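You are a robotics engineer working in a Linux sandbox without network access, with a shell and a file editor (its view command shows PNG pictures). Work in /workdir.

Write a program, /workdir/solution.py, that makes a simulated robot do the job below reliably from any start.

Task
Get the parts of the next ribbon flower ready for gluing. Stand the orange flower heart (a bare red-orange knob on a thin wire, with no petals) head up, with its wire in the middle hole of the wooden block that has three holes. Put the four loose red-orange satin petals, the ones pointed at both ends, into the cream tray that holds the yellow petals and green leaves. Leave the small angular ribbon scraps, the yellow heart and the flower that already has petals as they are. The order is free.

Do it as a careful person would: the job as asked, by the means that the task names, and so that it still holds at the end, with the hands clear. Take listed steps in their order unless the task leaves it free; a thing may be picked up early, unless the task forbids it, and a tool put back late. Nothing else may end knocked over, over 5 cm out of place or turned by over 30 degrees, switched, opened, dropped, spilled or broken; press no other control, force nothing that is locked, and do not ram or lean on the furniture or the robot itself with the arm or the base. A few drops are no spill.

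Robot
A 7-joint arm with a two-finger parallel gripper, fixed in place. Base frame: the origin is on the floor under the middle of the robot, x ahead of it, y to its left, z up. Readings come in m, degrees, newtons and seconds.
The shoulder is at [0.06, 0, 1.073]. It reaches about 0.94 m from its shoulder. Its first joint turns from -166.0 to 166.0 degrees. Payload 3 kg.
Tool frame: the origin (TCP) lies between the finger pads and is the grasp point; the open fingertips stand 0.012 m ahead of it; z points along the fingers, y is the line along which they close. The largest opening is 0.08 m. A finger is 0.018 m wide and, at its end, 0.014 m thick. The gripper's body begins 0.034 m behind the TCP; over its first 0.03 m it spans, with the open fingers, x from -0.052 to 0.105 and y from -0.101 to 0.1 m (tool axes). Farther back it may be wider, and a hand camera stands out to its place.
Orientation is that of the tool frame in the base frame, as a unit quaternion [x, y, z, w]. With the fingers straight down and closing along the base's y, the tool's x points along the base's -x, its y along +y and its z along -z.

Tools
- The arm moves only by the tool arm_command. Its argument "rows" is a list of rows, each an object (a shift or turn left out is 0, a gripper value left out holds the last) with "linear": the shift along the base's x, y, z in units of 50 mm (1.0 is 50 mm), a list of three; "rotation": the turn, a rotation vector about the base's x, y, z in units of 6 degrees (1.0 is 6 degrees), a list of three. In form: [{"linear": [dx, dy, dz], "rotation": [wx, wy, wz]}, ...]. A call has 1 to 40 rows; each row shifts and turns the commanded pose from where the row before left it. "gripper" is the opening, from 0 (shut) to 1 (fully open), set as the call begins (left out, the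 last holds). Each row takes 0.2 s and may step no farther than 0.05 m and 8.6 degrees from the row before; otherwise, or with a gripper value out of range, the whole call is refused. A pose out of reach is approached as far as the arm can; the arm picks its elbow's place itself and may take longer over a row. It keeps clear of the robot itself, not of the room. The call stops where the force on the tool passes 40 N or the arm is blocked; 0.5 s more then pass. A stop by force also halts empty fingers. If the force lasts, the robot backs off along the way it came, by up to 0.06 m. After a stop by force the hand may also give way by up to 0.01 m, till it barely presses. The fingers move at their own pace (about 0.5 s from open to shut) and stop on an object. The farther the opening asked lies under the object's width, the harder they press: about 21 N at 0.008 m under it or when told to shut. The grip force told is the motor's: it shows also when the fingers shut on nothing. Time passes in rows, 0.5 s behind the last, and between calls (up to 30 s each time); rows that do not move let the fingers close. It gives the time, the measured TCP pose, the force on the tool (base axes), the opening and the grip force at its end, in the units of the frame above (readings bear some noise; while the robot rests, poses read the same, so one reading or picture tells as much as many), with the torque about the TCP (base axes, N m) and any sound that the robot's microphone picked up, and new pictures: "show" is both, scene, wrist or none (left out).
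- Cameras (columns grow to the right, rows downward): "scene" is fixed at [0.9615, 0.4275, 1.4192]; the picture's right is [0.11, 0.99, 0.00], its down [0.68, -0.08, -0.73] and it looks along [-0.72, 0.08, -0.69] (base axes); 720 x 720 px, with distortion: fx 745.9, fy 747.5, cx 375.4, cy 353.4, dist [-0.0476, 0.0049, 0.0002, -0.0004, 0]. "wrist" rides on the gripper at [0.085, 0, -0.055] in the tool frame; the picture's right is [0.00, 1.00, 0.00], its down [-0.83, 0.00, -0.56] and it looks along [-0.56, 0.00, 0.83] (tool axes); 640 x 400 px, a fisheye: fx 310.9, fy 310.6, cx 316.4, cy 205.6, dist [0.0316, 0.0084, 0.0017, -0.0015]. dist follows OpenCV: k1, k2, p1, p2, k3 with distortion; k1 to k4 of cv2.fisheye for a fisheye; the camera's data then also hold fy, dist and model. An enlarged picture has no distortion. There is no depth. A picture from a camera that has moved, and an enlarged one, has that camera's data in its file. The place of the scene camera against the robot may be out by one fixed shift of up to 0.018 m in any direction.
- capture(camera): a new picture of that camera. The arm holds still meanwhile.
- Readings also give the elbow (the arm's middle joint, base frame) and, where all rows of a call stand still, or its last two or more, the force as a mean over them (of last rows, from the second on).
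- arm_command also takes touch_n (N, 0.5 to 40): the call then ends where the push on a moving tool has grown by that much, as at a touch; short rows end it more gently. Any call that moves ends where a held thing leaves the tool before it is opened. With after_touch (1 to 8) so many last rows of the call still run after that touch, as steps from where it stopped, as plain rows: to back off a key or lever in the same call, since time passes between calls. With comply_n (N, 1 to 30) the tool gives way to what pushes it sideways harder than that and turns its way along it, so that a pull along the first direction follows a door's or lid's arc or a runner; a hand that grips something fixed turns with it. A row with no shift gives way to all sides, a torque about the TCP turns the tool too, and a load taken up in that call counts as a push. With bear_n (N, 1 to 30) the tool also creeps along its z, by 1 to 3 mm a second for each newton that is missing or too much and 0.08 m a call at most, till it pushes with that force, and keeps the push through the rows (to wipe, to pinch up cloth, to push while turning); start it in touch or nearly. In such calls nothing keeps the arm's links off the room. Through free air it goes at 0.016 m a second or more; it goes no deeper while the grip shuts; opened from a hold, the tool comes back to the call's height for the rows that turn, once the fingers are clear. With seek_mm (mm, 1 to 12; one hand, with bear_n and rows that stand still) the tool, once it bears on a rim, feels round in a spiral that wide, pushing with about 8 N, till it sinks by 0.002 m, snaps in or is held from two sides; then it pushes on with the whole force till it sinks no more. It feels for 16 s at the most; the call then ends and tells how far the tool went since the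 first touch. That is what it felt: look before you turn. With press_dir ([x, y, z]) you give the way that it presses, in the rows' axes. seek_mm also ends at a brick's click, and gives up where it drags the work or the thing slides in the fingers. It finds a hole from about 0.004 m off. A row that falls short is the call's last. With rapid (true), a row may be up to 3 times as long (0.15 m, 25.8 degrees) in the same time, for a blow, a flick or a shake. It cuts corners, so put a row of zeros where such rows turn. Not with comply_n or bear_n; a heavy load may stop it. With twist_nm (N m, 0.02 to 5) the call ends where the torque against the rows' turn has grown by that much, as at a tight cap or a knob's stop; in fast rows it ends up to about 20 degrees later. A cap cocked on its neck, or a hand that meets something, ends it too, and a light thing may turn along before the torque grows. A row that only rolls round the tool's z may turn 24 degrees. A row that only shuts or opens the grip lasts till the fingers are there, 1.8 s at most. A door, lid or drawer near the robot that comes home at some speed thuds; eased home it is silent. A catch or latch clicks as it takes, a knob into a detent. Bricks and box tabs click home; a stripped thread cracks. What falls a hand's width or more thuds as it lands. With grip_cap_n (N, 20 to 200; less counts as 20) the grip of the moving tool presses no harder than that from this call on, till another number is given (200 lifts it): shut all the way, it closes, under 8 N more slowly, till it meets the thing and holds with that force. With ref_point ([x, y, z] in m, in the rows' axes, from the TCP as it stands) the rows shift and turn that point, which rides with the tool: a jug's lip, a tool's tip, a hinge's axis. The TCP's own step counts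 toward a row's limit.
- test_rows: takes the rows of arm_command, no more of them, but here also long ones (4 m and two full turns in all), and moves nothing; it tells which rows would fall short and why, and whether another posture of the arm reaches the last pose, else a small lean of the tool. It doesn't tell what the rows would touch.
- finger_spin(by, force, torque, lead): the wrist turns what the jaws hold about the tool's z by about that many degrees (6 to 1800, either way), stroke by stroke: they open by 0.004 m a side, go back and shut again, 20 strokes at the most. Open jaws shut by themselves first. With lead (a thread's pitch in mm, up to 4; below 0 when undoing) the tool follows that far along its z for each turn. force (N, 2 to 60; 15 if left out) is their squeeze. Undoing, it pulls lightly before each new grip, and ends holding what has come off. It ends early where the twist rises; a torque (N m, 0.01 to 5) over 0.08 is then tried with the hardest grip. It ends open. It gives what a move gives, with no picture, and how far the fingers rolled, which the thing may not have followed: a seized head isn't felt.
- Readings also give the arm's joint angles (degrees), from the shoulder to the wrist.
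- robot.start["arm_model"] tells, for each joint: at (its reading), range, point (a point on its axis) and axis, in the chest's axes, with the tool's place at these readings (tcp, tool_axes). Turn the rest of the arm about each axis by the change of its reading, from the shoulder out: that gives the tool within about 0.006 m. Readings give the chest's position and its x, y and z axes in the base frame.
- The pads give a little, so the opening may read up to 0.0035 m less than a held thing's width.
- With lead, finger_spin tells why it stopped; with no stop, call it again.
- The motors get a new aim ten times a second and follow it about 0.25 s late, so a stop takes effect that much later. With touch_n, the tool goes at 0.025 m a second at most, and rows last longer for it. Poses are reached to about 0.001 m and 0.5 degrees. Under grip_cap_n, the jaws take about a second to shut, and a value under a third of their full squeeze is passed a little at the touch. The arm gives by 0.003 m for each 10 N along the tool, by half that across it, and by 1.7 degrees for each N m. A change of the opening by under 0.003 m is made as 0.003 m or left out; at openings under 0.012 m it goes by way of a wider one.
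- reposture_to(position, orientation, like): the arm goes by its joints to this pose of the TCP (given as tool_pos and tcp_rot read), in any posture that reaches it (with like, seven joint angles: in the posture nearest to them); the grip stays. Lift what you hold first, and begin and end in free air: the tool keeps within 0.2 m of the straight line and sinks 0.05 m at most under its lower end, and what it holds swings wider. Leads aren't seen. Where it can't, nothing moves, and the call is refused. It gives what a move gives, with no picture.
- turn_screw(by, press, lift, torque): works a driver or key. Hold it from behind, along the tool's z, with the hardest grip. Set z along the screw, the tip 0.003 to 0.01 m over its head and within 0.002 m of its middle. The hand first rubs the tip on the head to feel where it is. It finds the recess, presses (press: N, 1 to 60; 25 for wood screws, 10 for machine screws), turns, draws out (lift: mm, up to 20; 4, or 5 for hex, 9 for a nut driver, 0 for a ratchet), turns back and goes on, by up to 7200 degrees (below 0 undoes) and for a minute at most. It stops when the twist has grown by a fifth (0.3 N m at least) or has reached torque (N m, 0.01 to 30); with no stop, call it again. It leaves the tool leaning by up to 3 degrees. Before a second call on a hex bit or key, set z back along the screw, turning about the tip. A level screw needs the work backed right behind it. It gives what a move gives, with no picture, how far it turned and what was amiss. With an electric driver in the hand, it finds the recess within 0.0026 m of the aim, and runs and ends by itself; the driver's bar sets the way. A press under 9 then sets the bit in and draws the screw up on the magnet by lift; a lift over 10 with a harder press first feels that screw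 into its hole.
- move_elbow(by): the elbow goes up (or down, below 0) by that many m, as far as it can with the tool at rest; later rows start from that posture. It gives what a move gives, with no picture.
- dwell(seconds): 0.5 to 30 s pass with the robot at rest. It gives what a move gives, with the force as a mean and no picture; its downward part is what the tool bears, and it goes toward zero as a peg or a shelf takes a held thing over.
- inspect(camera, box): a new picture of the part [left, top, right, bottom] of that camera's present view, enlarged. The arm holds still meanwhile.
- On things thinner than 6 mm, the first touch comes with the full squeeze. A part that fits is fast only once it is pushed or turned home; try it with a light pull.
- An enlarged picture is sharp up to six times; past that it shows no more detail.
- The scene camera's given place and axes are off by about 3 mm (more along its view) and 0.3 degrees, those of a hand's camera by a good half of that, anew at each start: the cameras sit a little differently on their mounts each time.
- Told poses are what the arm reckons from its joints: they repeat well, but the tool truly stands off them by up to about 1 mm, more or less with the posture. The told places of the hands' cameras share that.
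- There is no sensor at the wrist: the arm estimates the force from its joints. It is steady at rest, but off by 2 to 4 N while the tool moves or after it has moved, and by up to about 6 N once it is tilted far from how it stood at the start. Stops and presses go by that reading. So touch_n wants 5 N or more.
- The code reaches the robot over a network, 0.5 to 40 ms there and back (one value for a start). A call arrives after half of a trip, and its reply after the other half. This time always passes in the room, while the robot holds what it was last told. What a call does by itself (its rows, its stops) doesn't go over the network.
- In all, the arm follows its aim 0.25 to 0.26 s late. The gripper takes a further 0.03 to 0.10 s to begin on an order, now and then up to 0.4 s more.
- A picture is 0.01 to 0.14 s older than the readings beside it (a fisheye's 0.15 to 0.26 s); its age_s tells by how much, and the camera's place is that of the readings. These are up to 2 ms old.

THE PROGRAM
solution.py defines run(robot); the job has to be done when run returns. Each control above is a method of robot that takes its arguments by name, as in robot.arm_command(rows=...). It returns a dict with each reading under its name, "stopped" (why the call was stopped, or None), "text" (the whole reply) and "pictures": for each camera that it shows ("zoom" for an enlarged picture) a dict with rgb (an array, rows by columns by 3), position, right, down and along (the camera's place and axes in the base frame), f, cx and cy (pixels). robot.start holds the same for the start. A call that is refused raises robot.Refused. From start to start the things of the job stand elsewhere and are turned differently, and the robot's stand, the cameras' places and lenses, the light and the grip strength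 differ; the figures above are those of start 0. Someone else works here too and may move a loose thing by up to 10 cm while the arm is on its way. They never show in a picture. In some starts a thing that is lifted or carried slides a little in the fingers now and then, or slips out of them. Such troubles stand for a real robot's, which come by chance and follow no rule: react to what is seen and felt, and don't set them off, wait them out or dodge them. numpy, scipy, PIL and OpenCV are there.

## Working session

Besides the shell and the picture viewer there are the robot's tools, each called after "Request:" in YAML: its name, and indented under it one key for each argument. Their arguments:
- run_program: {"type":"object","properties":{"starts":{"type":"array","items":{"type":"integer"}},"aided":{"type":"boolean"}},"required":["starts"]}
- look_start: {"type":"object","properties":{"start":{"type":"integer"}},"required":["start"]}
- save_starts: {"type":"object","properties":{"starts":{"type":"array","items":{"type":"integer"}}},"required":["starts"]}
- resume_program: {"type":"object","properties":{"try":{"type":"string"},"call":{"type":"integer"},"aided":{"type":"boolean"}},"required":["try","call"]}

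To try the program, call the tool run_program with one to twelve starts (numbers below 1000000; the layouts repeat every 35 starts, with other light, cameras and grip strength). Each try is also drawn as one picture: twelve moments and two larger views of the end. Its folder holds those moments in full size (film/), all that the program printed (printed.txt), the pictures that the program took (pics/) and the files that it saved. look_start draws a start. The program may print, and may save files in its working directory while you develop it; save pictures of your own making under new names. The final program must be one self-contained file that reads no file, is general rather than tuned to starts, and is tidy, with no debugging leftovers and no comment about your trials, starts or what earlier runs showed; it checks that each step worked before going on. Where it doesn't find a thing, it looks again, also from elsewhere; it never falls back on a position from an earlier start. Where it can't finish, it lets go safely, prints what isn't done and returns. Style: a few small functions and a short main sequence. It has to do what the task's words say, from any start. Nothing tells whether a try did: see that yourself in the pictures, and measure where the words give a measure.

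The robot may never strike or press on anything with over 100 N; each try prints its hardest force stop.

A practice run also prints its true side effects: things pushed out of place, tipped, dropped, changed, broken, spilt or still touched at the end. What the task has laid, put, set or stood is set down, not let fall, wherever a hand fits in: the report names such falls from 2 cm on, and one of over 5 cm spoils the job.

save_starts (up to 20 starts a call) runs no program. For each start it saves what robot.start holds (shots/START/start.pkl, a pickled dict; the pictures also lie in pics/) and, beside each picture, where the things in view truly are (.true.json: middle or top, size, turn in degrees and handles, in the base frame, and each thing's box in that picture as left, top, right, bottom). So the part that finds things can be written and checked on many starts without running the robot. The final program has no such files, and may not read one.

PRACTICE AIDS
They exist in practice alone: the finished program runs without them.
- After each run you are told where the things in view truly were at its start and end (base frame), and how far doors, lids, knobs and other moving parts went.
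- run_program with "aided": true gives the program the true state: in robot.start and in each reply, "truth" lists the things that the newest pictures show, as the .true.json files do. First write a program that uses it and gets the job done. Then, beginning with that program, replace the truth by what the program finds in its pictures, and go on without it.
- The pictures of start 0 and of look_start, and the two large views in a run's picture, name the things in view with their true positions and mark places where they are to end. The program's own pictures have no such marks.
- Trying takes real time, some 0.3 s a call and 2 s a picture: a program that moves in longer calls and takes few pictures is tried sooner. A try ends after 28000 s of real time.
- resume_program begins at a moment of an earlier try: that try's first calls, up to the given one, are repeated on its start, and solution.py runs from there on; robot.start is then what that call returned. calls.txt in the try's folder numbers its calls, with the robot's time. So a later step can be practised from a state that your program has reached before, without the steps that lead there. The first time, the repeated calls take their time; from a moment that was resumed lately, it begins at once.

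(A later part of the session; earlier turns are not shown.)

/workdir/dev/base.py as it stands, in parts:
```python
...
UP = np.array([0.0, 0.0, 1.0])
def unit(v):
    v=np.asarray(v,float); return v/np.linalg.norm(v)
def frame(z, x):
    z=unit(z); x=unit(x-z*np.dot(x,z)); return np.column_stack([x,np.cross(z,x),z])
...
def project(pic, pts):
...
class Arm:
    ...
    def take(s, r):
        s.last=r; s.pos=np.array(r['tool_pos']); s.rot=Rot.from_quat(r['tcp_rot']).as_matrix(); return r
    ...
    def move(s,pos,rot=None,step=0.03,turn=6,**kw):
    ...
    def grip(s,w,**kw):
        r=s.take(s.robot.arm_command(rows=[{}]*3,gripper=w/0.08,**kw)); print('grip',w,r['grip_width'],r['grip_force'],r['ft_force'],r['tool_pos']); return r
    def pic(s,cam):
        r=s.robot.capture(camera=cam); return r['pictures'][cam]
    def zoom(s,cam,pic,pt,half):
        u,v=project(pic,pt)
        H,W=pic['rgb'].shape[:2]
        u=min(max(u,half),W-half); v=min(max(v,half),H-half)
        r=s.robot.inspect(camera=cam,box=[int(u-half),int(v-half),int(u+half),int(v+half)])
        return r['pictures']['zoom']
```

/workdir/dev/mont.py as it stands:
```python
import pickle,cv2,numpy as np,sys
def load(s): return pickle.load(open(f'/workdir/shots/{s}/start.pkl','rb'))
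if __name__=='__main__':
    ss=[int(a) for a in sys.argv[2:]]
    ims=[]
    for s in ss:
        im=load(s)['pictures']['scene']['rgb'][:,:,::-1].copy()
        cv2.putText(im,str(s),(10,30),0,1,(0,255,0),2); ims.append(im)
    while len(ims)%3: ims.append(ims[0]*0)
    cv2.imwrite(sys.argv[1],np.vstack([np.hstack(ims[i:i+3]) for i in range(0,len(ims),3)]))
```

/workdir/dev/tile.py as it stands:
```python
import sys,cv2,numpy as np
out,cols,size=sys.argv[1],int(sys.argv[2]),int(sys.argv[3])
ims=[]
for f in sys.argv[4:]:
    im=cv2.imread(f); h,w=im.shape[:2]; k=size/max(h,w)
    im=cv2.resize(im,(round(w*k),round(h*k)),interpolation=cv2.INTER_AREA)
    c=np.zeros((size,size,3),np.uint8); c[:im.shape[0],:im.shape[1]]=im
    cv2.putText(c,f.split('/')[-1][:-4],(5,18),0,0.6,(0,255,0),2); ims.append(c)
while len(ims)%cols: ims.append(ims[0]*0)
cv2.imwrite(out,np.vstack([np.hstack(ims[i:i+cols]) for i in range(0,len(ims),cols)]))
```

Request:
run_program:
  starts: [0]

```text
start 0: the program ran to its end; ended at 66 s after 56 calls; force stops 0; side effects: none; picture: runs/007_start0/film.png
truly, at the start (base frame, m): flower heart middle [0.56, 0.479, 0.775], turned 77.0 degrees; ribbon petal middle [0.513, 0.619, 0.761], its own corners [[0.525, 0.623, 0.76], [0.508, 0.627, 0.761], [0.503, 0.616, 0.761], [0.522, 0.611, 0.761]], 100% lying open; petal tray top [0.411, 0.513, 0.764], turned 56.0 degrees; ribbon petal middle [0.489, 0.686, 0.762], its own corners [[0.478, 0.682, 0.762], [0.485, 0.678, 0.762], [0.508, 0.677, 0.76], [0.478, 0.699, 0.76]], 100% lying open; ribbon petal middle [0.47, 0.626, 0.762], its own corners [[0.461, 0.634, 0.761], [0.468, 0.617, 0.762], [0.478, 0.623, 0.761], [0.472, 0.637, 0.761]], 100% lying open; ribbon petal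 middle [0.516, 0.653, 0.761], its own corners [[0.524, 0.658, 0.762], [0.51, 0.664, 0.761], [0.504, 0.649, 0.76], [0.517, 0.643, 0.76]], 100% lying open; flower stand middle [0.219, 0.474, 0.785], turned 45.0 degrees; ribbon petal middle [0.348, 0.517, 0.766], its own corners [[0.354, 0.507, 0.765], [0.356, 0.528, 0.765], [0.344, 0.529, 0.765], [0.34, 0.505, 0.764]], 100% lying open; ribbon petal middle [0.392, 0.5, 0.766], its own corners [[0.389, 0.514, 0.765], [0.382, 0.491, 0.765], [0.394, 0.486, 0.765], [0.401, 0.506, 0.765]], 100% lying open
truly, at the end (base frame, m): flower heart middle [0.559, 0.477, 0.775], turned 76.0 degrees; ribbon petal middle [0.36, 0.492, 0.768], its own corners [[0.372, 0.495, 0.767], [0.354, 0.499, 0.766], [0.349, 0.49, 0.766], [0.369, 0.485, 0.766]], 100% lying open; petal tray top [0.41, 0.509, 0.764], turned 56.0 degrees; ribbon petal middle [0.489, 0.686, 0.762], its own corners [[0.478, 0.682, 0.762], [0.485, 0.678, 0.762], [0.508, 0.677, 0.76], [0.478, 0.699, 0.76]], 100% lying open; ribbon petal middle [0.423, 0.514, 0.766], its own corners [[0.414, 0.523, 0.764], [0.421, 0.505, 0.765], [0.431, 0.511, 0.765], [0.426, 0.524, 0.765]], 100% lying open; ribbon petal middle [0.518, 0.651, 0.761], its own corners [[0.527, 0.657, 0.76], [0.512, 0.661, 0.76], [0.507, 0.646, 0.76], [0.52, 0.641, 0.76]], 100% lying open; ribbon leaf middle [0.43, 0.447, 0.766], its own corners [[0.446, 0.443, 0.764], [0.424, 0.462, 0.765], [0.415, 0.451, 0.767], [0.437, 0.432, 0.765]], 100% lying open; petal tray middle [0.41, 0.509, 0.768], turned 56.0 degrees; ribbon petal middle [0.378, 0.499, 0.766], its own corners [[0.382, 0.512, 0.765], [0.366, 0.494, 0.765], [0.374, 0.485, 0.765], [0.389, 0.5, 0.765]], 100% lying open; ribbon leaf middle [0.455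, 0.484, 0.766], its own corners [[0.472, 0.482, 0.765], [0.447, 0.499, 0.765], [0.439, 0.486, 0.765], [0.463, 0.47, 0.765]], 100% lying open; ribbon leaf middle [0.47, 0.512, 0.766], its own corners [[0.486, 0.511, 0.765], [0.46, 0.525, 0.765], [0.454, 0.512, 0.765], [0.48, 0.499, 0.765]], 100% lying open; ribbon petal middle [0.347, 0.512, 0.766], its own corners [[0.353, 0.502, 0.765], [0.355, 0.523, 0.765], [0.343, 0.524, 0.765], [0.34, 0.5, 0.764]], 100% lying open; ribbon petal middle [0.412, 0.547, 0.766], its own corners [[0.414, 0.536, 0.766], [0.424, 0.554, 0.766], [0.413, 0.561, 0.764], [0.4, 0.54, 0.764]], 100% lying open; ribbon petal middle [0.385, 0.557, 0.766], its own corners [[0.388, 0.568, 0.766], [0.371, 0.557, 0.765], [0.378, 0.546, 0.765], [0.399, 0.557, 0.764]], 100% lying open; flower stand middle [0.219, 0.474, 0.785], turned 45.0 degrees; ribbon roll middle [0.613, 0.621, 0.772], turned -45.0 degrees
9, 0.7751] [0.3, 0.5, 0.4] 0.024 0.0 None 16.9
up [0.4207, 0.6599, 0.776] [-0.2, 0.8, -0.5] 0.024 0.0 None 17.6
move [0.42 0.66 0.82] err mm [-0.2 -0.4 -0.2] deg 0.12 None F [0.3, -0.1, -0.4] w 0.024 0.0
move [0.47  0.626 0.8  ] err mm [-0.9 -0.5 -1.6] deg 0.42 None F [1.2, 0.3, -0.7] w 0.024 0.0
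move [0.47  0.626 0.777] err mm [-1.1 -0.3 -1. ] deg 0.29 None F [0.8, 0.9, -0.9] w 0.024 0.1
bear [0.4692, 0.6259, 0.774] [-0.2, -1.3, 2.4] 0.0243 1.1 None 25.8
close [0.4692, 0.626, 0.774] [0.1, -0.5, 2.5] 0.0123 0.1 None 31.8
move [0.47  0.626 0.8  ] err mm [-0.2 -0.4 -1.6] deg 0.21 None F [0.3, 0.3, -1.3] w 0.0123 0.1
move [0.425 0.505 0.8  ] err mm [ 0.  -0.9 -1.4] deg 0.29 None F [0.4, 1.3, -1.0] w 0.0123 0.0
move [0.425 0.505 0.779] err mm [-0.1 -0.3 -0.6] deg 0.21 None F [0.1, -0.1, 2.3] w 0.0123 0.1
grip 0.022 0.0222 0.1 [0.3, -0.1, 3.1] [0.4249, 0.5048, 0.7783]
move [0.425 0.505 0.8  ] err mm [ 0.2 -1.  -1.6] deg 0.21 None F [1.5, 0.1, -0.9] w 0.0222 0.0
move [0.513 0.619 0.8  ] err mm [ 0.5 -0.9 -1.5] deg 0.36 None F [1.4, -0.2, 0.2] w 0.0252 0.1
move [0.513 0.619 0.777] err mm [ 0.1 -0.4 -1.7] deg 0.39 None F [1.5, 0.0, 0.0] w 0.0252 0.0
bear [0.5133, 0.6189, 0.7746] [1.3, -0.2, 2.6] 0.0252 0.1 None 42.9
close [0.5134, 0.6191, 0.7748] [0.9, -0.1, 2.5] 0.0102 0.4 None 44.2
move [0.513 0.619 0.8  ] err mm [-0.1  0.1 -1.3] deg 0.27 None F [-0.6, -0.3, -0.5] w 0.0102 0.0
move [0.36 0.49 0.8 ] err mm [-1.2  0.1 -1.4] deg 0.33 None F [0.6, 0.6, -1.0] w 0.0102 0.0
move [0.36  0.49  0.779] err mm [0.6 2.  9.2] deg 0.33 None F [-1.6, 0.5, 20.9] w 0.0102 0.6
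grip 0.022 0.0222 0.3 [-0.3, 0.7, 0.8] [0.3606, 0.4922, 0.7894]
move [0.36 0.49 0.8 ] err mm [-0.7  0.4 -0.9] deg 0.39 None F [-0.2, 0.5, 0.0] w 0.0222 0.1
move [0.516 0.653 0.8  ] err mm [-0.7  0.1 -0.5] deg 0.28 None F [0.4, -0.6, -0.2] w 0.0252 0.1
move [0.516 0.653 0.777] err mm [-1.   0.4 -0.6] deg 0.35 None F [1.2, -0.6, -0.7] w 0.0252 0.1
bear [0.5157, 0.6537, 0.775] [1.7, -0.5, 2.8] 0.0249 0.1 None 57.6
close [0.5158, 0.6536, 0.775] [1.9, -0.2, 1.7] 0.0132 0.5 None 59.7
move [0.516 0.653 0.8  ] err mm [-0.3 -0.6 -1.2] deg 0.12 None F [0.8, 1.2, -1.0] w 0.0129 0.0
move [0.41 0.47 0.8 ] err mm [-0.2 -0.5 -1.6] deg 0.34 None F [0.6, 0.0, -0.6] w 0.0129 0.1
move [0.41  0.47  0.779] err mm [-0.5 -0.8 -0.7] deg 0.12 None F [-0.3, 1.2, 2.6] w 0.0132 0.0
grip 0.022 0.0222 0.0 [-0.2, 1.3, 2.8] [0.4094, 0.4692, 0.7782]
move [0.41 0.47 0.8 ] err mm [-0.8 -0.6 -1.4] deg 0.12 None F [2.1, -0.1, 0.7] w 0.0222 0.1
```

```bash
cd /workdir; d=$(ls -d runs/* | tail -1); python3 dev/tile.py dev/t.png 4 260 $d/pics/*zoom*.png
```

```text
(no output)
```

View /workdir/dev/t.png

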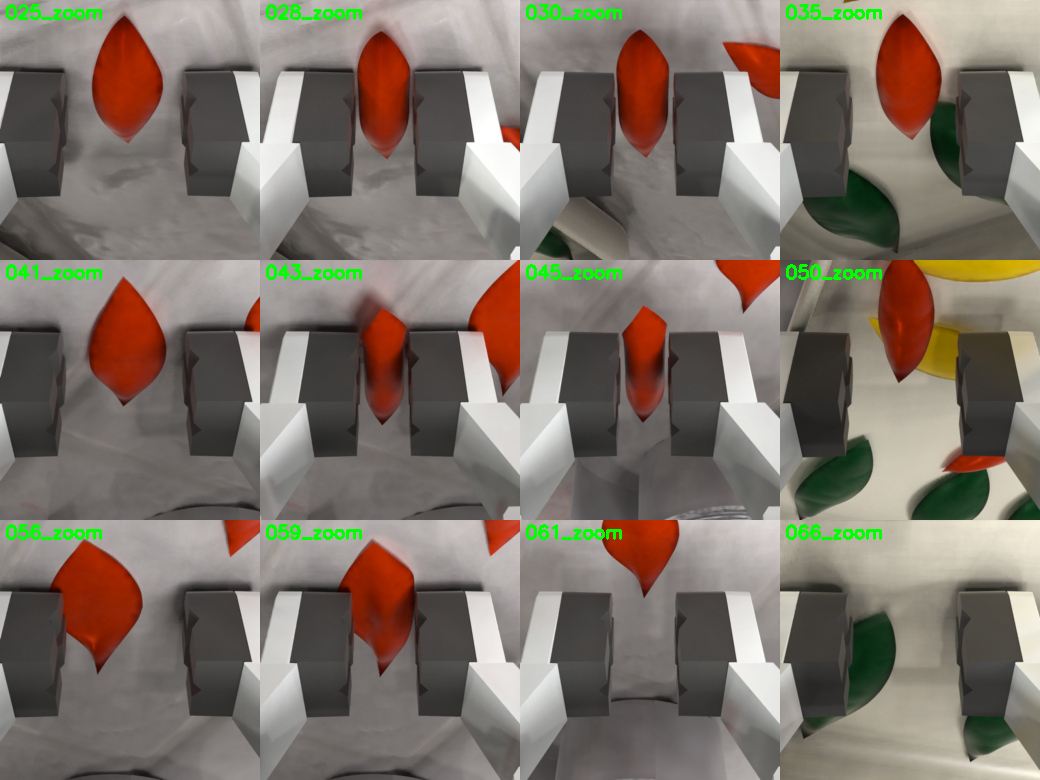

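```bash
cd /workdir; d=$(ls -d runs/* | tail -1); head -16 $d/printed.txt; python3 - <<'E'
import json,numpy as np
for s in (0,1,3,8,10,12):
    T=json.load(open(f'/workdir/shots/{s}/pics/000_scene.true.json'))['things']
    print(s,[(t['centre'],t['top_z']) for t in T if t['name']=='ribbon petal' and t['centre'][2]<0.7635])
E
```

```text
move [0.42 0.66 0.85] err mm [ 0.8 -0.5 -0.1] deg 0.31 None F [0.5, 0.3, 0.8] w 0.024 0.0
move [0.42  0.66  0.777] err mm [ 0.3 -0.3 -0.4] deg 0.03 None F [0.2, 0.6, -0.5] w 0.024 0.2
step [0.4203, 0.6595, 0.7754] [0.4, 0.9, -0.1] 0.024 0.1 None 5.9
step [0.4201, 0.6596, 0.7744] [0.2, 0.9, 0.0] 0.024 0.0 None 6.6
step [0.4202, 0.6597, 0.774] [0.1, 0.8, 1.4] 0.024 0.0 None 7.3
step [0.4202, 0.6597, 0.774] [0.0, 0.3, 2.6] 0.024 0.1 None 8.1
step [0.4202, 0.6597, 0.774] [-0.6, -0.6, 4.5] 0.024 0.1 None 8.8
step [0.4202, 0.6597, 0.774] [-1.2, -1.2, 6.3] 0.024 0.2 None 9.5
step [0.4202, 0.6597, 0.774] [-1.5, -2.4, 8.1] 0.024 0.1 None 10.2
step [0.4202, 0.6597, 0.774] [-2.3, -3.2, 10.0] 0.024 0.1 None 10.9
step [0.4202, 0.6597, 0.774] [-2.7, -4.3, 11.9] 0.024 0.0 None 11.6
move [0.42 0.66 0.78] err mm [ 0.8  0.2 -1. ] deg 0.03 None F [0.6, 0.8, -0.4] w 0.024 0.0
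touch [0.4208, 0.6599, 0.774] [0.4, -0.1, 0.3] 0.024 0.1 stopped in row 12: the force on the tool changed by as much as was asked; the commanded pose now lies on the row's line, as far along as the tool got 15.3
still [0.4209, 0.66, 0.774] [0.1, 0.0, 0.0] 0.024 0.0 None 16.2
up [0.4207, 0.6599, 0.7751] [0.3, 0.5, 0.4] 0.024 0.0 None 16.9
up [0.4207, 0.6599, 0.776] [-0.2, 0.8, -0.5] 0.024 0.0 None 17.6
0 [([0.513, 0.619, 0.761], 0.763), ([0.489, 0.686, 0.762], 0.764), ([0.47, 0.626, 0.762], 0.764), ([0.516, 0.653, 0.761], 0.763)]
1 [([0.549, 0.654, 0.761], 0.763), ([0.524, 0.721, 0.762], 0.764), ([0.505, 0.662, 0.762], 0.764), ([0.551, 0.688, 0.761], 0.763)]
3 [([0.549, 0.513, 0.761], 0.763), ([0.524, 0.58, 0.762], 0.764), ([0.505, 0.521, 0.762], 0.764), ([0.551, 0.547, 0.761], 0.763)]
8 [([0.851, -0.026, 0.761], 0.763), ([0.881, 0.039, 0.762], 0.764), ([0.825, 0.011, 0.762], 0.764), ([0.876, -0.003, 0.761], 0.763)]
10 [([0.751, 0.024, 0.761], 0.763), ([0.781, 0.089, 0.762], 0.764), ([0.725, 0.061, 0.762], 0.764), ([0.776, 0.047, 0.761], 0.763)]
12 [([0.549, 0.654, 0.761], 0.763), ([0.524, 0.722, 0.762], 0.764), ([0.505, 0.662, 0.762], 0.764), ([0.551, 0.688, 0.761], 0.763)]
```

```bash
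cd /workdir
cat > dev/kin.py <<'E'
class Kin:
    def __init__(s,start):
        m=start['arm_model']; c=np.array(start['chest position'])
        s.q0=np.radians(m['at']); s.lim=np.radians(m['range'])
        s.pt=np.array(m['point'])+c; s.ax=np.array([unit(a) for a in m['axis']])
        s.tcp=np.array(m['tcp'])+c; s.R0=Rot.from_matrix(np.array(m['tool_axes']).T).as_matrix()
        s.K=np.array([np.cross(np.eye(3),a) for a in s.ax]); s.K2=s.K@s.K
    def fk(s,q):
        d=(q-s.q0)[:,None,None]; Rs=np.eye(3)+np.sin(d)*s.K+(1-np.cos(d))*s.K2
        R=np.eye(3); t=np.zeros(3); P=[];A=[]
        for i in range(7):
            p=R@s.pt[i]+t; P.append(p); A.append(R@s.ax[i]); R=R@Rs[i]; t=p-R@s.pt[i]
        return R@s.tcp+t,R@s.R0,np.array(P),np.array(A)
    def ik(s,pos,rot,q,it=60,bias=0.3):
        q=np.array(q,float); lo,hi=s.lim[:,0]+0.05,s.lim[:,1]-0.05; lo[3]=np.radians(33)
        for k in range(it):
            p,R,P,A=s.fk(q)
            e=np.r_[pos-p,0.3*cv2.Rodrigues(rot@R.T)[0].ravel()]; n=np.linalg.norm(e)
            if n<5e-4 and k>2: return q
            J=np.vstack([np.cross(A,p-P).T,0.3*A.T])
            Ji=J.T@np.linalg.inv(J@J.T+1e-4*np.eye(6))
            z=np.zeros(7); z[2]=-bias*q[2]
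            z+=np.maximum(0,lo+0.2-q)-np.maximum(0,q-hi+0.2)
            dq=Ji@(e*min(1,0.1/n))+(np.eye(7)-Ji@J)@z*(k<it//2)
            q=np.clip(q+dq*min(1,0.4/np.abs(dq).max()),lo,hi)
        return None
E
cat > dev/a1.py <<'E'
exec(open('/workdir/dev/base.py').read()); exec(open('/workdir/dev/kin.py').read())
import json
from mont import load
def truth(s): return json.load(open(f'/workdir/shots/{s}/pics/000_scene.true.json'))['things']
if __name__=='__main__':
  k=Kin(load(0))
  p,R,P,A=k.fk(np.radians([46.9, 35.3, 2.0, 85.8, -1.2, 59.3, 4.2])); print(p,Rot.from_matrix(R).as_quat())
  def solve(pos,R):
    az=np.arctan2(pos[1],pos[0]-0.06); out=[]
    for j7 in (-2.6,-0.8,1.2):
      for j5 in (0,1.4,-1.4):
        q=k.ik(pos,R,[az,0.4,0,1.8,j5,1.0,j7])
        if q is not None: out.append(q)
    return min(out,key=lambda q:abs(q[2])) if out else None
  for s in range(35):
    h=[t for t in truth(s) if t['name']=='flower heart' and t['tilt']!=87][0]
    hd=np.radians(h['yaw']-90); d=-np.array([np.cos(hd),np.sin(hd),0]); g=np.array(h['centre'])-d*0.045
    res=[]
    for side in (-1,1):
      ok=[]
      for a in (-20,-10,0,10,20,30):
        z=-UP*np.cos(np.radians(a))+d*np.sin(np.radians(a))
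        q=solve(g,frame(z,side*d))
        if q is not None: ok.append(f'{a}({np.degrees(q[2]):.0f},{np.degrees(q[6]):.0f})' if a==0 else str(a))
      res.append(' '.join(ok))
    print(s,round(np.hypot(g[0]-.06,g[1]),2),res)
  for hole in ([0.219,0.474],[0.29,0.403],[0.255,0.509],[0.44,0.13]):
    az0=np.arctan2(hole[1],hole[0]-0.06)
    for a in (0,15):
      print(hole,a)
      for az in (-120,-90,-60,-30,0,30,60,90,120):
        hdir=np.array([np.cos(az0+np.radians(az)),np.sin(az0+np.radians(az)),0])
        q=solve(np.array([*hole,0.91]),frame(hdir*np.cos(np.radians(a))-UP*np.sin(np.radians(a)),UP))
        if q is not None: print('   ',az,np.degrees(q).round(),k.fk(q)[2][[3,5],2].round(2))
      if hole[0]!=0.219: break
E
cd dev; time python3 a1.py
```

```text
[0.52893262 0.530333   0.94828241] [-3.82338447e-01  9.24015901e-01 -4.71987311e-04 -3.42116042e-03]
0 0.72 ['-20 -10 0(-3,-128) 10 20 30', '-20 -10 0(2,55) 10 20 30']
1 0.75 ['-20 -10 0(-3,-127) 10 20', '-20 -10 0(2,55) 10 20']
2 0.74 ['-20 -10 0(-3,-123) 10 20', '-20 -10 0(1,59) 10 20']
3 0.57 ['-20 -10 0(3,-71) 10 20 30', '-20 -10 0(-4,103) 10 20 30']
4 0.49 ['-20 -10 0(1,60) 10 20 30', '-20 -10 0(-2,-123) 10 20 30']
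5 0.58 ['-20 -10 0(2,-63) 10 20 30', '-20 -10 0(-2,113) 10 20 30']
6 0.71 ['-20 -10 0(-2,89) 10 20 30', '-20 -10 0(5,-87) 10 20 30']
7 0.76 ['-20 -10 0(-19,116)', '-20 -10 0(1,-55) 10']
8 0.67 ['-20 -10 0(-2,81) 10 20 30', '-20 -10 0(6,-94) 10 20 30']
9 0.7 ['-20 -10 0(-2,86) 10 20 30', '-20 -10 0(5,-89) 10 20 30']
10 0.38 ['-20 -10 0(0,-46) 10 20 30', '-20 -10 0(-10,116) 10 20 30']
11 0.87 ['', '']
12 0.78 ['-20 -10 0(6,-94) 10 20 30', '-20 -10 0(0,83) 10 20 30']
13 0.67 ['-20 -10 0(-1,113) 10 20 30', '-20 -10 0(2,-65) 10 20 30']
14 0.52 ['-20 -10 0(-1,-37) 10 20 30', '-20 -10 0(11,-206) 10 20 30']
15 0.59 ['-20 -10 0(-1,80) 10 20 30', '-20 -10 0(5,-94) 10 20 30']
16 0.65 ['-20 -10 0(-3,91) 10 20 30', '-20 -10 0(4,-83) 10 20 30']
17 0.6 ['-20 -10 0(-2,85) 10 20 30', '-20 -10 0(5,-89) 10 20 30']
18 0.72 ['-20 -10 0(-3,-127) 10 20 30', '-20 -10 0(2,56) 10 20 30']
19 0.53 ['-20 -10 0(0,64) 10 20 30', '-20 -10 0(-3,-119) 10 20 30']
20 0.58 ['-20 -10 0(1,63) 10 20 30', '-20 -10 0(-3,-120) 10 20 30']
21 0.36 ['-20 -10 0(-1,-15) 10 20 30', '-20 -10 0(2,-189) 10 20 30']
22 0.82 ['-20 -10', '-20 -10']
23 0.7 ['-20 -10 0(-4,-118) 10 20 30', '-20 -10 0(0,65) 10 20 30']
24 0.76 ['-20 -10 0(4,-188) 10', '-20 -10 0(-4,-12) 10']
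25 0.45 ['-20 -10 0(-0,-41) 10 20 30', '-20 -10 0(13,-206) 10 20 30']
26 0.65 ['-20 -10 0(-3,-122) 10 20 30', '-20 -10 0(1,62) 10 20 30']
27 0.71 ['-20 -10 0(-5,-108) 10 20 30', '-20 -10 0(-1,75) 10 20 30']
28 0.75 ['-20 -10 0(-3,-121) 10 20', '-20 -10 0(1,61) 10 20']
29 0.66 ['-20 -10 0(-2,85) 10 20 30', '-20 -10 0(5,-89) 10 20 30']
30 0.62 ['-20 -10 0(-1,79) 10 20 30', '-20 -10 0(-5,-104) 10 20 30']
31 0.71 ['-20 -10 0(-4,-120) 10 20 30', '-20 -10 0(1,63) 10 20 30']
32 0.71 ['-20 -10 0(-4,104) 10 20 30', '-20 -10 0(3,-71) 10 20 30']
33 0.72 ['-20 -10 0(-5,-111) 10 20 30', '-20 -10 0(-0,72) 10 20 30']
34 0.71 ['-20 -10 0(-3,-123) 10 20 30', '-20 -10 0(1,60) 10 20 30']
[0.219, 0.474] 0
    -120 [ 91.  48.   0.  92. -48. 120. -29.] [1.23 0.99]
    -90 [ 92.  35.   4. 116. -70. 103. -26.] [1.29 0.99]
    -60 [ 93.  24.   3. 137. -96.  89. -19.] [1.33 0.99]
    -30 [  86.   16.    2.  152. -133.   82.   -9.] [1.35 1.  ]
    30 [ 53.  16.   2. 152. 133.  81.   9.] [1.35 1.  ]
    60 [ 47.  24.   0. 137.  96.  88.  19.] [1.33 0.99]
    90 [ 50.  35.  -3. 116.  70. 103.  26.] [1.29 0.99]
    120 [ 53.  48.  -1.  92.  49. 120.  29.] [1.23 0.99]
[0.219, 0.474] 15
    -120 [ 89.  39.   1.  99. -43. 107. -28.] [1.27 1.04]
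    -90 [ 96.  27.  -3. 121. -63.  87. -30.] [1.32 1.04]
    -60 [ 88.  16.   4. 139. -93.  73. -26.] [1.35 1.04]
    -30 [  84.    8.   -1.  151. -132.   60.  -16.] [1.37 1.05]
    30 [ 59.   8.   1. 151. 132.  60.  16.] [1.37 1.05]
    60 [ 52.  16.  -1. 139.  93.  72.  26.] [1.35 1.04]
    90 [ 54.  27.  -4. 121.  65.  90.  29.] [1.32 1.04]
    120 [ 56.  39.  -2.  99.  44. 108.  27.] [1.27 1.04]
[0.29, 0.403] 0
    -120 [ 80.  43.   0. 101. -46. 117. -25.] [1.25 0.99]
    -90 [ 89.  31.  -3. 123. -66. 100. -24.] [1.3  0.99]
    -60 [ 88.  21.  -2. 143. -93.  88. -16.] [1.34 0.99]
    -30 [  80.   13.   -1.  158. -131.   84.   -7.] [1.36 1.  ]
    30 [ 41.  13.   0. 158. 131.  84.   7.] [1.36 1.  ]
    60 [ 35.  21.  -1. 143.  94.  89.  17.] [1.34 0.99]
    90 [ 31.  31.   4. 123.  65.  99.  24.] [1.3  0.99]
    120 [ 41.  43.  -1. 100.  46. 118.  25.] [1.25 0.99]
[0.255, 0.509] 0
    -120 [ 88.  54.   0.  79. -52. 123. -34.] [1.19 0.98]
    -90 [ 89.  40.   3. 108. -72. 103. -30.] [1.26 0.99]
    -60 [ 89.  28.   2. 130. -98.  87. -22.] [1.31 0.99]
    -30 [  83.   20.    0.  145. -135.   79.  -11.] [1.34 1.  ]
    30 [ 56.  20.  -1. 145. 135.  79.  11.] [1.34 1.  ]
    60 [ 49.  28.  -2. 130.  98.  87.  22.] [1.31 0.99]
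    90 [ 48.  40.  -2. 108.  72. 103.  30.] [1.26 0.99]
    120 [ 50.  54.   0.  79.  52. 123.  35.] [1.19 0.98]
[0.44, 0.13] 0
    -120 [ 40.  36.   1. 114. -42. 114. -20.] [1.28 0.99]
    -90 [ 48.  26.  -0. 133. -63. 100. -19.] [1.32 0.99]
    -60 [ 49.  16.   1. 152. -89.  90. -12.] [1.35 1.  ]
    -30 [  42.    8.    1.  167. -126.   87.   -4.] [1.37 1.  ]
    30 [ -4.   8.  -2. 167. 126.  87.   4.] [1.37 1.  ]
    60 [-11.  16.  -1. 152.  89.  90.  12.] [1.35 1.  ]
    90 [-11.  26.   1. 133.  62. 100.  19.] [1.32 0.99]
    120 [ -1.  36.  -2. 114.  43. 114.  19.] [1.28 0.99]
real	0m12.818s
user	0m12.736s
sys	0m0.093s
```

```bash
cd /workdir; cat > dev/e4.py <<'E'
def run(robot):
    a=Arm(robot); k=Kin(robot.start); sc=robot.start['pictures']['scene']
    def raw(tag,**kw):
        r=a.take(robot.arm_command(**kw)); print(tag,r['tool_pos'],r['ft_force'],r['wrist_torque'],r['grip_width'],r['grip_force'],r['stopped'] and r['stopped'][:30]); return r
    def jmove(pos,rot,seed):
        q0=np.radians(a.last['joint angles']); q1=k.ik(np.array(pos),rot,np.radians(seed))
        n=int(np.abs(q1-q0).max()/np.radians(5))+2
        rows=[];p0,R0=a.cp,a.cr
        for t in np.linspace(0,1,n+1)[1:]:
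            p,R=k.fk(q0+(q1-q0)*t)[:2]
            if t==1: p,R=np.array(pos),rot
            rows.append({'linear':list((p-p0)/0.05),'rotation':list(Rot.from_matrix(R@R0.T).as_rotvec(degrees=True)/6)}); p0,R0=p,R
        for i in range(0,n,40): r=raw('j',rows=rows[i:i+40])
        a.cp,a.cr=p0,R0
        print('want',np.degrees(q1).round(),'got',r['joint angles'])
    def wz(half=90):
        robot.inspect(camera='wrist',box=[316-half,400-2*half,316+half,400])
    hd=np.radians(-13); d=-np.array([np.cos(hd),np.sin(hd),0]); g=np.array([0.56,0.479,0.777])-d*0.045
    R=frame(-UP,-d)
    jmove(g+[0,0,0.08],R,[40,30,0,90,0,60,-120])
    robot.capture(camera='wrist')
    a.move(g,R,step=0.01,gripper=0.25,grip_cap_n=200)
    wz()
    a.grip(0)
    wz()
    a.move(g+[0,0,0.12],R,step=0.015)
    wz()
    a.zoom('scene',sc,a.pos,110)
    hole=np.array([0.219,0.474,0.81]); az=np.radians(71.4-45)
    R=frame(np.array([np.cos(az),np.sin(az),0]),UP)
    jmove(hole+[0.04,0.03,0.137+0.04],R,[86,16,2,150,-115,82,-9])
    wz()
    a.move(hole+[0,0,0.137+0.012],R,step=0.01,show='scene')
    a.zoom('scene',sc,hole+[0,0,0.09],85)
    a.zoom('scene',sc,hole,30)
    raw('down',rows=[{'linear':[0,0,-0.0015/0.05]}]*40,touch_n=5)
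    a.zoom('scene',sc,hole,30)
    a.zoom('scene',sc,hole+[0,0,0.09],85)
    print(Rot.from_matrix(R.T@a.rot).as_rotvec(degrees=True))
E
cat dev/base.py dev/kin.py dev/e4.py > solution.py
```

```text
(no output)
```

Request:
run_program:
  starts: [0]

```text
start 0: the program ran to its end; ended at 25 s after 18 calls; force stops 0; side effects: heart orange is still touched; picture: runs/008_start0/film.png
truly, at the start (base frame, m): flower heart middle [0.56, 0.479, 0.775], turned 77.0 degrees; ribbon petal middle [0.513, 0.619, 0.761], its own corners [[0.525, 0.623, 0.76], [0.508, 0.627, 0.761], [0.503, 0.616, 0.761], [0.522, 0.611, 0.761]], 100% lying open; petal tray top [0.411, 0.513, 0.764], turned 56.0 degrees; ribbon petal middle [0.489, 0.686, 0.762], its own corners [[0.478, 0.682, 0.762], [0.485, 0.678, 0.762], [0.508, 0.677, 0.76], [0.478, 0.699, 0.76]], 100% lying open; ribbon petal middle [0.47, 0.626, 0.762], its own corners [[0.461, 0.634, 0.761], [0.468, 0.617, 0.762], [0.478, 0.623, 0.761], [0.472, 0.637, 0.761]], 100% lying open; ribbon petal middle [0.516, 0.653, 0.761], its own corners [[0.524, 0.658, 0.762], [0.51, 0.664, 0.761], [0.504, 0.649, 0.76], [0.517, 0.643, 0.76]], 100% lying open; flower stand middle [0.219, 0.474, 0.785], turned 45.0 degrees; ribbon petal middle [0.348, 0.517, 0.766], its own corners [[0.354, 0.507, 0.765], [0.356, 0.528, 0.765], [0.344, 0.529, 0.765], [0.34, 0.505, 0.764]], 100% lying open; ribbon petal middle [0.392, 0.5, 0.766], its own corners [[0.389, 0.514, 0.765], [0.382, 0.491, 0.765], [0.394, 0.486, 0.765], [0.401, 0.506, 0.765]], 100% lying open
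truly, at the end (base frame, m): flower heart middle [0.22, 0.474, 0.902], turned -13.0 degrees; ribbon petal middle [0.513, 0.619, 0.761], its own corners [[0.525, 0.623, 0.76], [0.508, 0.627, 0.761], [0.503, 0.616, 0.761], [0.522, 0.611, 0.761]], 100% lying open; petal tray top [0.411, 0.513, 0.764], turned 56.0 degrees; ribbon petal middle [0.489, 0.686, 0.762], its own corners [[0.478, 0.682, 0.762], [0.485, 0.678, 0.762], [0.508, 0.677, 0.76], [0.478, 0.699, 0.76]], 100% lying open; ribbon petal middle [0.47, 0.626, 0.762], its own corners [[0.461, 0.634, 0.761], [0.468, 0.617, 0.762], [0.478, 0.623, 0.761], [0.472, 0.637, 0.761]], 100% lying open; ribbon petal middle [0.516, 0.653, 0.761], its own corners [[0.524, 0.658, 0.762], [0.51, 0.664, 0.761], [0.504, 0.649, 0.76], [0.517, 0.643, 0.76]], 100% lying open; flower stand middle [0.219, 0.474, 0.785], turned 45.0 degrees; ribbon petal middle [0.348, 0.517, 0.766], its own corners [[0.354, 0.507, 0.765], [0.356, 0.528, 0.765], [0.344, 0.529, 0.765], [0.34, 0.505, 0.764]], 100% lying open; ribbon petal middle [0.392, 0.5, 0.766], its own corners [[0.39, 0.514, 0.765], [0.382, 0.491, 0.765], [0.394, 0.486, 0.765], [0.401, 0.506, 0.765]], 100% lying open; ribbon petal middle [0.385, 0.561, 0.766], its own corners [[0.389, 0.572, 0.766], [0.371, 0.561, 0.765], [0.378, 0.55, 0.765], [0.399, 0.561, 0.764]], 100% lying open; petal tray middle [0.411, 0.513, 0.768], turned 56.0 degrees; ribbon petal middle [0.416, 0.543, 0.766], its own corners [[0.419, 0.532, 0.766], [0.427, 0.551, 0.766], [0.415, 0.557, 0.764], [0.405, 0.535, 0.764]], 100% lying open; ribbon leaf middle [0.432, 0.456, 0.766], its own corners [[0.448, 0.452, 0.764], [0.426, 0.471, 0.765], [0.417, 0.46, 0.767], [0.439, 0.441, 0.765]], 100% lying open; ribbon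 leaf middle [0.451, 0.485, 0.766], its own corners [[0.468, 0.483, 0.765], [0.443, 0.5, 0.765], [0.435, 0.487, 0.765], [0.459, 0.471, 0.765]], 100% lying open; ribbon leaf middle [0.471, 0.514, 0.766], its own corners [[0.487, 0.514, 0.765], [0.461, 0.528, 0.765], [0.455, 0.515, 0.765], [0.481, 0.501, 0.765]], 100% lying open; flower heart middle [0.189, 0.752, 0.766], turned 45.0 degrees
j [0.5621, 0.492, 0.8812] [0.0, -0.6, -0.7] [-0.02, 0.03, 0.01] 0.0801 0.0 None
j [0.6039, 0.4692, 0.8569] [-0.4, 0.2, 0.8] [-0.01, -0.15, 0.05] 0.0801 0.2 None
want [  40.   44.    1.   85.   -1.   51. -126.] got [36.9, 44.5, 4.8, 84.6, -4.4, 51.2, -123.7]
move [0.6038 0.4689 0.777 ] err mm [ 0.2  0.1 -0.2] deg 0.21 None F [2.0, -0.5, 0.6] w 0.0198 0.0
grip 0 0.0012 21.0 [2.1, -0.6, 0.7] [0.6039, 0.4689, 0.7766]
move [0.6038 0.4689 0.897 ] err mm [-0.2 -0.1 -0.4] deg 0.24 None F [0.7, -0.3, -0.9] w 0.0012 21.2
j [0.2587, 0.504, 0.9868] [4.8, -2.2, -0.4] [0.06, 0.13, 0.57] 0.0012 20.6 None
want [  85.    9.    0.  144. -118.   76.  -24.] got [92.6, 9.4, -7.0, 143.5, -117.6, 75.6, -23.3]
move [0.219 0.474 0.959] err mm [-0.5 -0.4 -0.3] deg 0.1 None F [4.1, -2.6, 0.0] w 0.0012 21.7
down [0.219, 0.4736, 0.9482] [3.1, -3.1, 1.3] [0.05, 0.22, 0.69] 0.0012 20.7 stopped in row 10: the force o
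[ 0.02068939 -0.01851354 -0.0789329 ]
```

```bash
cd /workdir; d=$(ls -d runs/* | tail -1); python3 dev/tile.py dev/t.png 4 400 $d/pics/*zoom*.png $(ls $d/pics/*wrist.png | tail -1) $(ls $d/pics/*scene.png | tail -1)
```

```text
(no output)
```

View /workdir/dev/t.png

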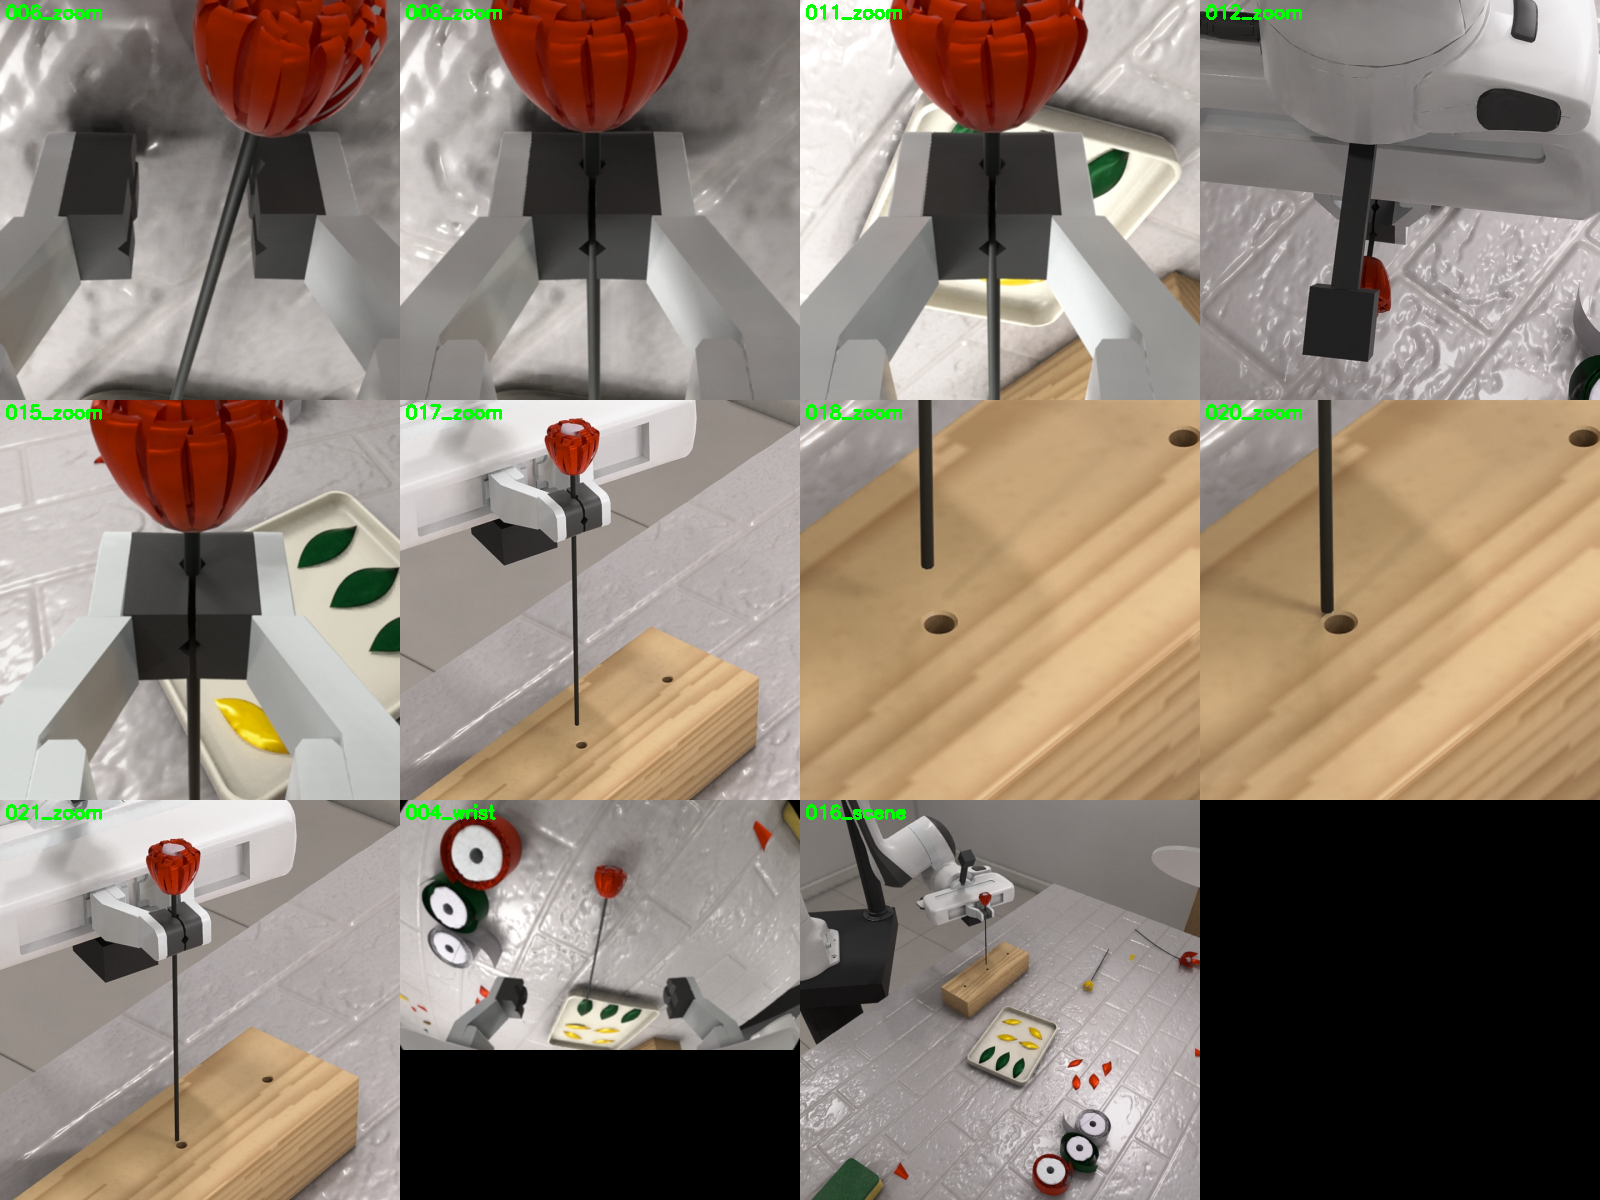

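```bash
cd /workdir
cat > dev/a2.py <<'E'
exec(open('/workdir/dev/base.py').read())
import json
from mont import load
from a1 import truth
def top(pic,c,half,z,res=0.001):
    n=int(2*half/res); g=(np.arange(n)-n/2)*res
    X,Y=np.meshgrid(c[0]+g,c[1]+g); uv=project(pic,np.stack([X,Y,X*0+z],-1)).astype(np.float32)
    return cv2.remap(pic['rgb'],uv[...,0],uv[...,1],cv2.INTER_CUBIC)
if __name__=='__main__':
  ims=[]
  for s in (24,32,12,33,7,13,11,8):
    h=[t for t in truth(s) if t['name']=='flower heart' and t['tilt']!=87][0]
    ims.append(top(load(s)['pictures']['scene'],h['centre'],0.2,0.77))
  cv2.imwrite('t.png',np.vstack([np.hstack(ims[:4]),np.hstack(ims[4:])])[:,:,::-1])
  def rd(f):
    p={k:(np.array(v) if isinstance(v,list) else v) for k,v in json.load(open(f+'.json')).items()}; p['rgb']=cv2.imread(f+'.png')[:,:,::-1].copy(); return p
  p=rd('/workdir/runs/004_start0/pics/014_wrist'); im=top(p,[0.219,0.474],0.1,0.81,0.00025)
  g=im[...,0].astype(int); n,l,st,ce=cv2.connectedComponentsWithStats(((g<90)&(g>0)).astype(np.uint8))
  print([(st[i,4],((ce[i]-400)*0.25).round(1)) for i in range(1,n) if 50<st[i,4]<900])
  p=rd('/workdir/runs/008_start0/pics/018_zoom'); row=p['rgb'][200,:,0].astype(float); i=np.argmin(row[180:280])+180; print((row[i-30:i+30]<100).sum()/p['f']*np.dot(np.array([0.219,0.474,0.85])-p['position'],p['along']))
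E
cd dev; python3 a2.py
```

```text
[(np.int32(88), array([-94.6, -94.4])), (np.int32(441), array([ 54.3, -56.6])), (np.int32(299), array([ 0.5, -3.6])), (np.int32(288), array([-52.5,  49.4]))]
0.002394685926580269
```

View /workdir/dev/t.png

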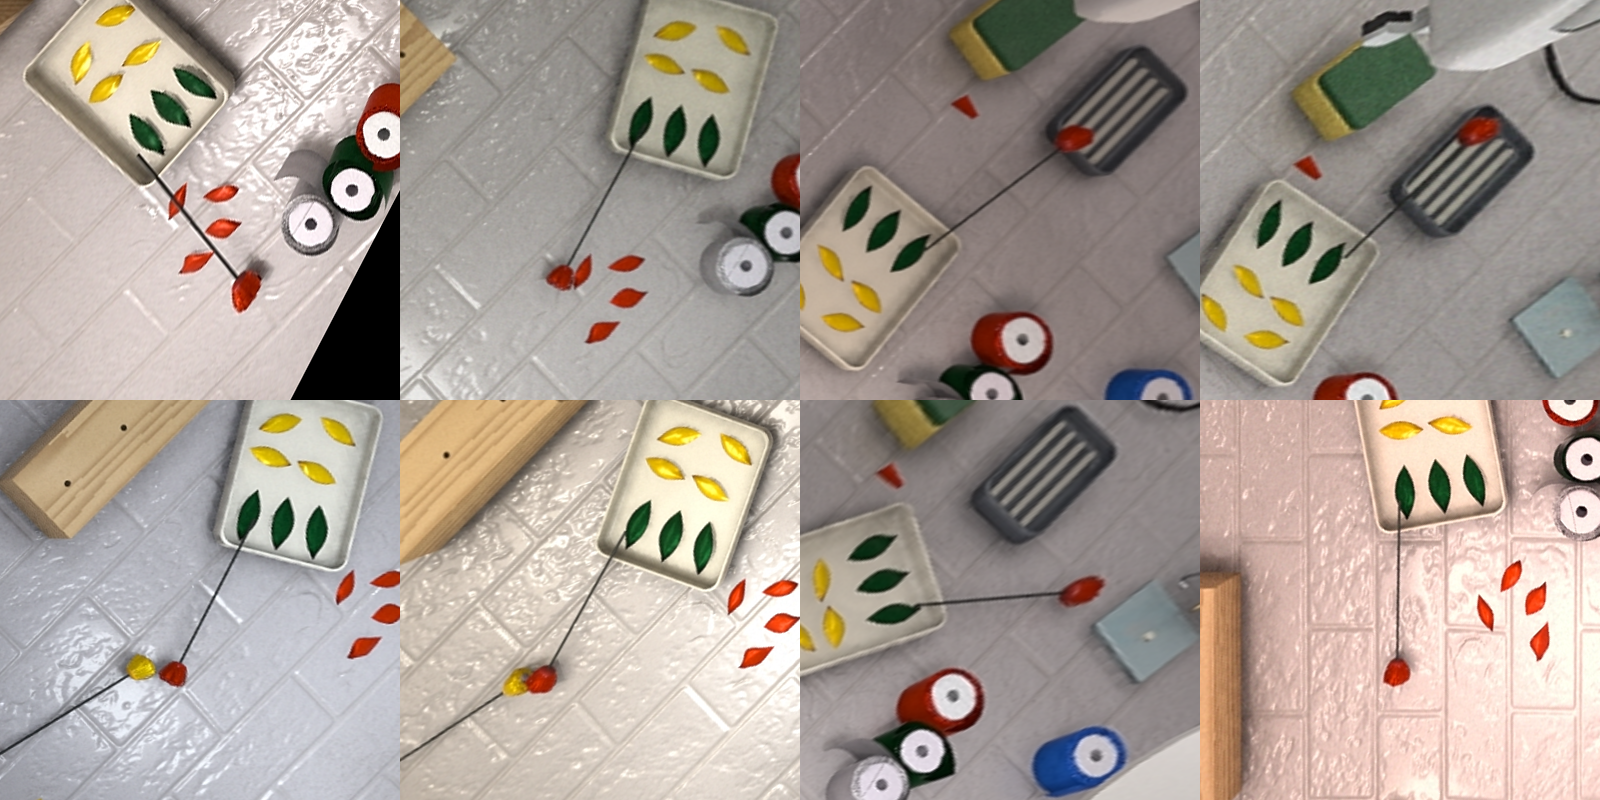

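Request:
save_starts:
  starts: [35,36,37,38,39,40,41,42,43,44,45,46,47,48,49,50,51,52,53,54]

```text
shots/35: start.pkl, pics/000_scene.true.json, pics/000_wrist.true.json
shots/36: start.pkl, pics/000_scene.true.json, pics/000_wrist.true.json
shots/37: start.pkl, pics/000_scene.true.json, pics/000_wrist.true.json
shots/38: start.pkl, pics/000_scene.true.json, pics/000_wrist.true.json
shots/39: start.pkl, pics/000_scene.true.json, pics/000_wrist.true.json
shots/40: start.pkl, pics/000_scene.true.json, pics/000_wrist.true.json
shots/41: start.pkl, pics/000_scene.true.json, pics/000_wrist.true.json
shots/42: start.pkl, pics/000_scene.true.json, pics/000_wrist.true.json
shots/43: start.pkl, pics/000_scene.true.json, pics/000_wrist.true.json
shots/44: start.pkl, pics/000_scene.true.json, pics/000_wrist.true.json
shots/45: start.pkl, pics/000_scene.true.json, pics/000_wrist.true.json
shots/46: start.pkl, pics/000_scene.true.json, pics/000_wrist.true.json
shots/47: start.pkl, pics/000_scene.true.json, pics/000_wrist.true.json
shots/48: start.pkl, pics/000_scene.true.json, pics/000_wrist.true.json
shots/49: start.pkl, pics/000_scene.true.json, pics/000_wrist.true.json
shots/50: start.pkl, pics/000_scene.true.json, pics/000_wrist.true.json
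shots/51: start.pkl, pics/000_scene.true.json, pics/000_wrist.true.json
shots/52: start.pkl, pics/000_scene.true.json, pics/000_wrist.true.json
shots/53: start.pkl, pics/000_scene.true.json, pics/000_wrist.true.json
shots/54: start.pkl, pics/000_scene.true.json, pics/000_wrist.true.json
```

Request:
save_starts:
  starts: [55,56,57,58,59,60,61,62,63,64,65,66,67,68,69,102,94,82,103,81]

```text
shots/55: start.pkl, pics/000_scene.true.json, pics/000_wrist.true.json
shots/56: start.pkl, pics/000_scene.true.json, pics/000_wrist.true.json
shots/57: start.pkl, pics/000_scene.true.json, pics/000_wrist.true.json
shots/58: start.pkl, pics/000_scene.true.json, pics/000_wrist.true.json
shots/59: start.pkl, pics/000_scene.true.json, pics/000_wrist.true.json
shots/60: start.pkl, pics/000_scene.true.json, pics/000_wrist.true.json
shots/61: start.pkl, pics/000_scene.true.json, pics/000_wrist.true.json
shots/62: start.pkl, pics/000_scene.true.json, pics/000_wrist.true.json
shots/63: start.pkl, pics/000_scene.true.json, pics/000_wrist.true.json
shots/64: start.pkl, pics/000_scene.true.json, pics/000_wrist.true.json
shots/65: start.pkl, pics/000_scene.true.json, pics/000_wrist.true.json
shots/66: start.pkl, pics/000_scene.true.json, pics/000_wrist.true.json
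shots/67: start.pkl, pics/000_scene.true.json, pics/000_wrist.true.json
shots/68: start.pkl, pics/000_scene.true.json, pics/000_wrist.true.json
shots/69: start.pkl, pics/000_scene.true.json, pics/000_wrist.true.json
shots/102: start.pkl, pics/000_scene.true.json, pics/000_wrist.true.json
shots/94: start.pkl, pics/000_scene.true.json, pics/000_wrist.true.json
shots/82: start.pkl, pics/000_scene.true.json, pics/000_wrist.true.json
shots/103: start.pkl, pics/000_scene.true.json, pics/000_wrist.true.json
shots/81: start.pkl, pics/000_scene.true.json, pics/000_wrist.true.json
```

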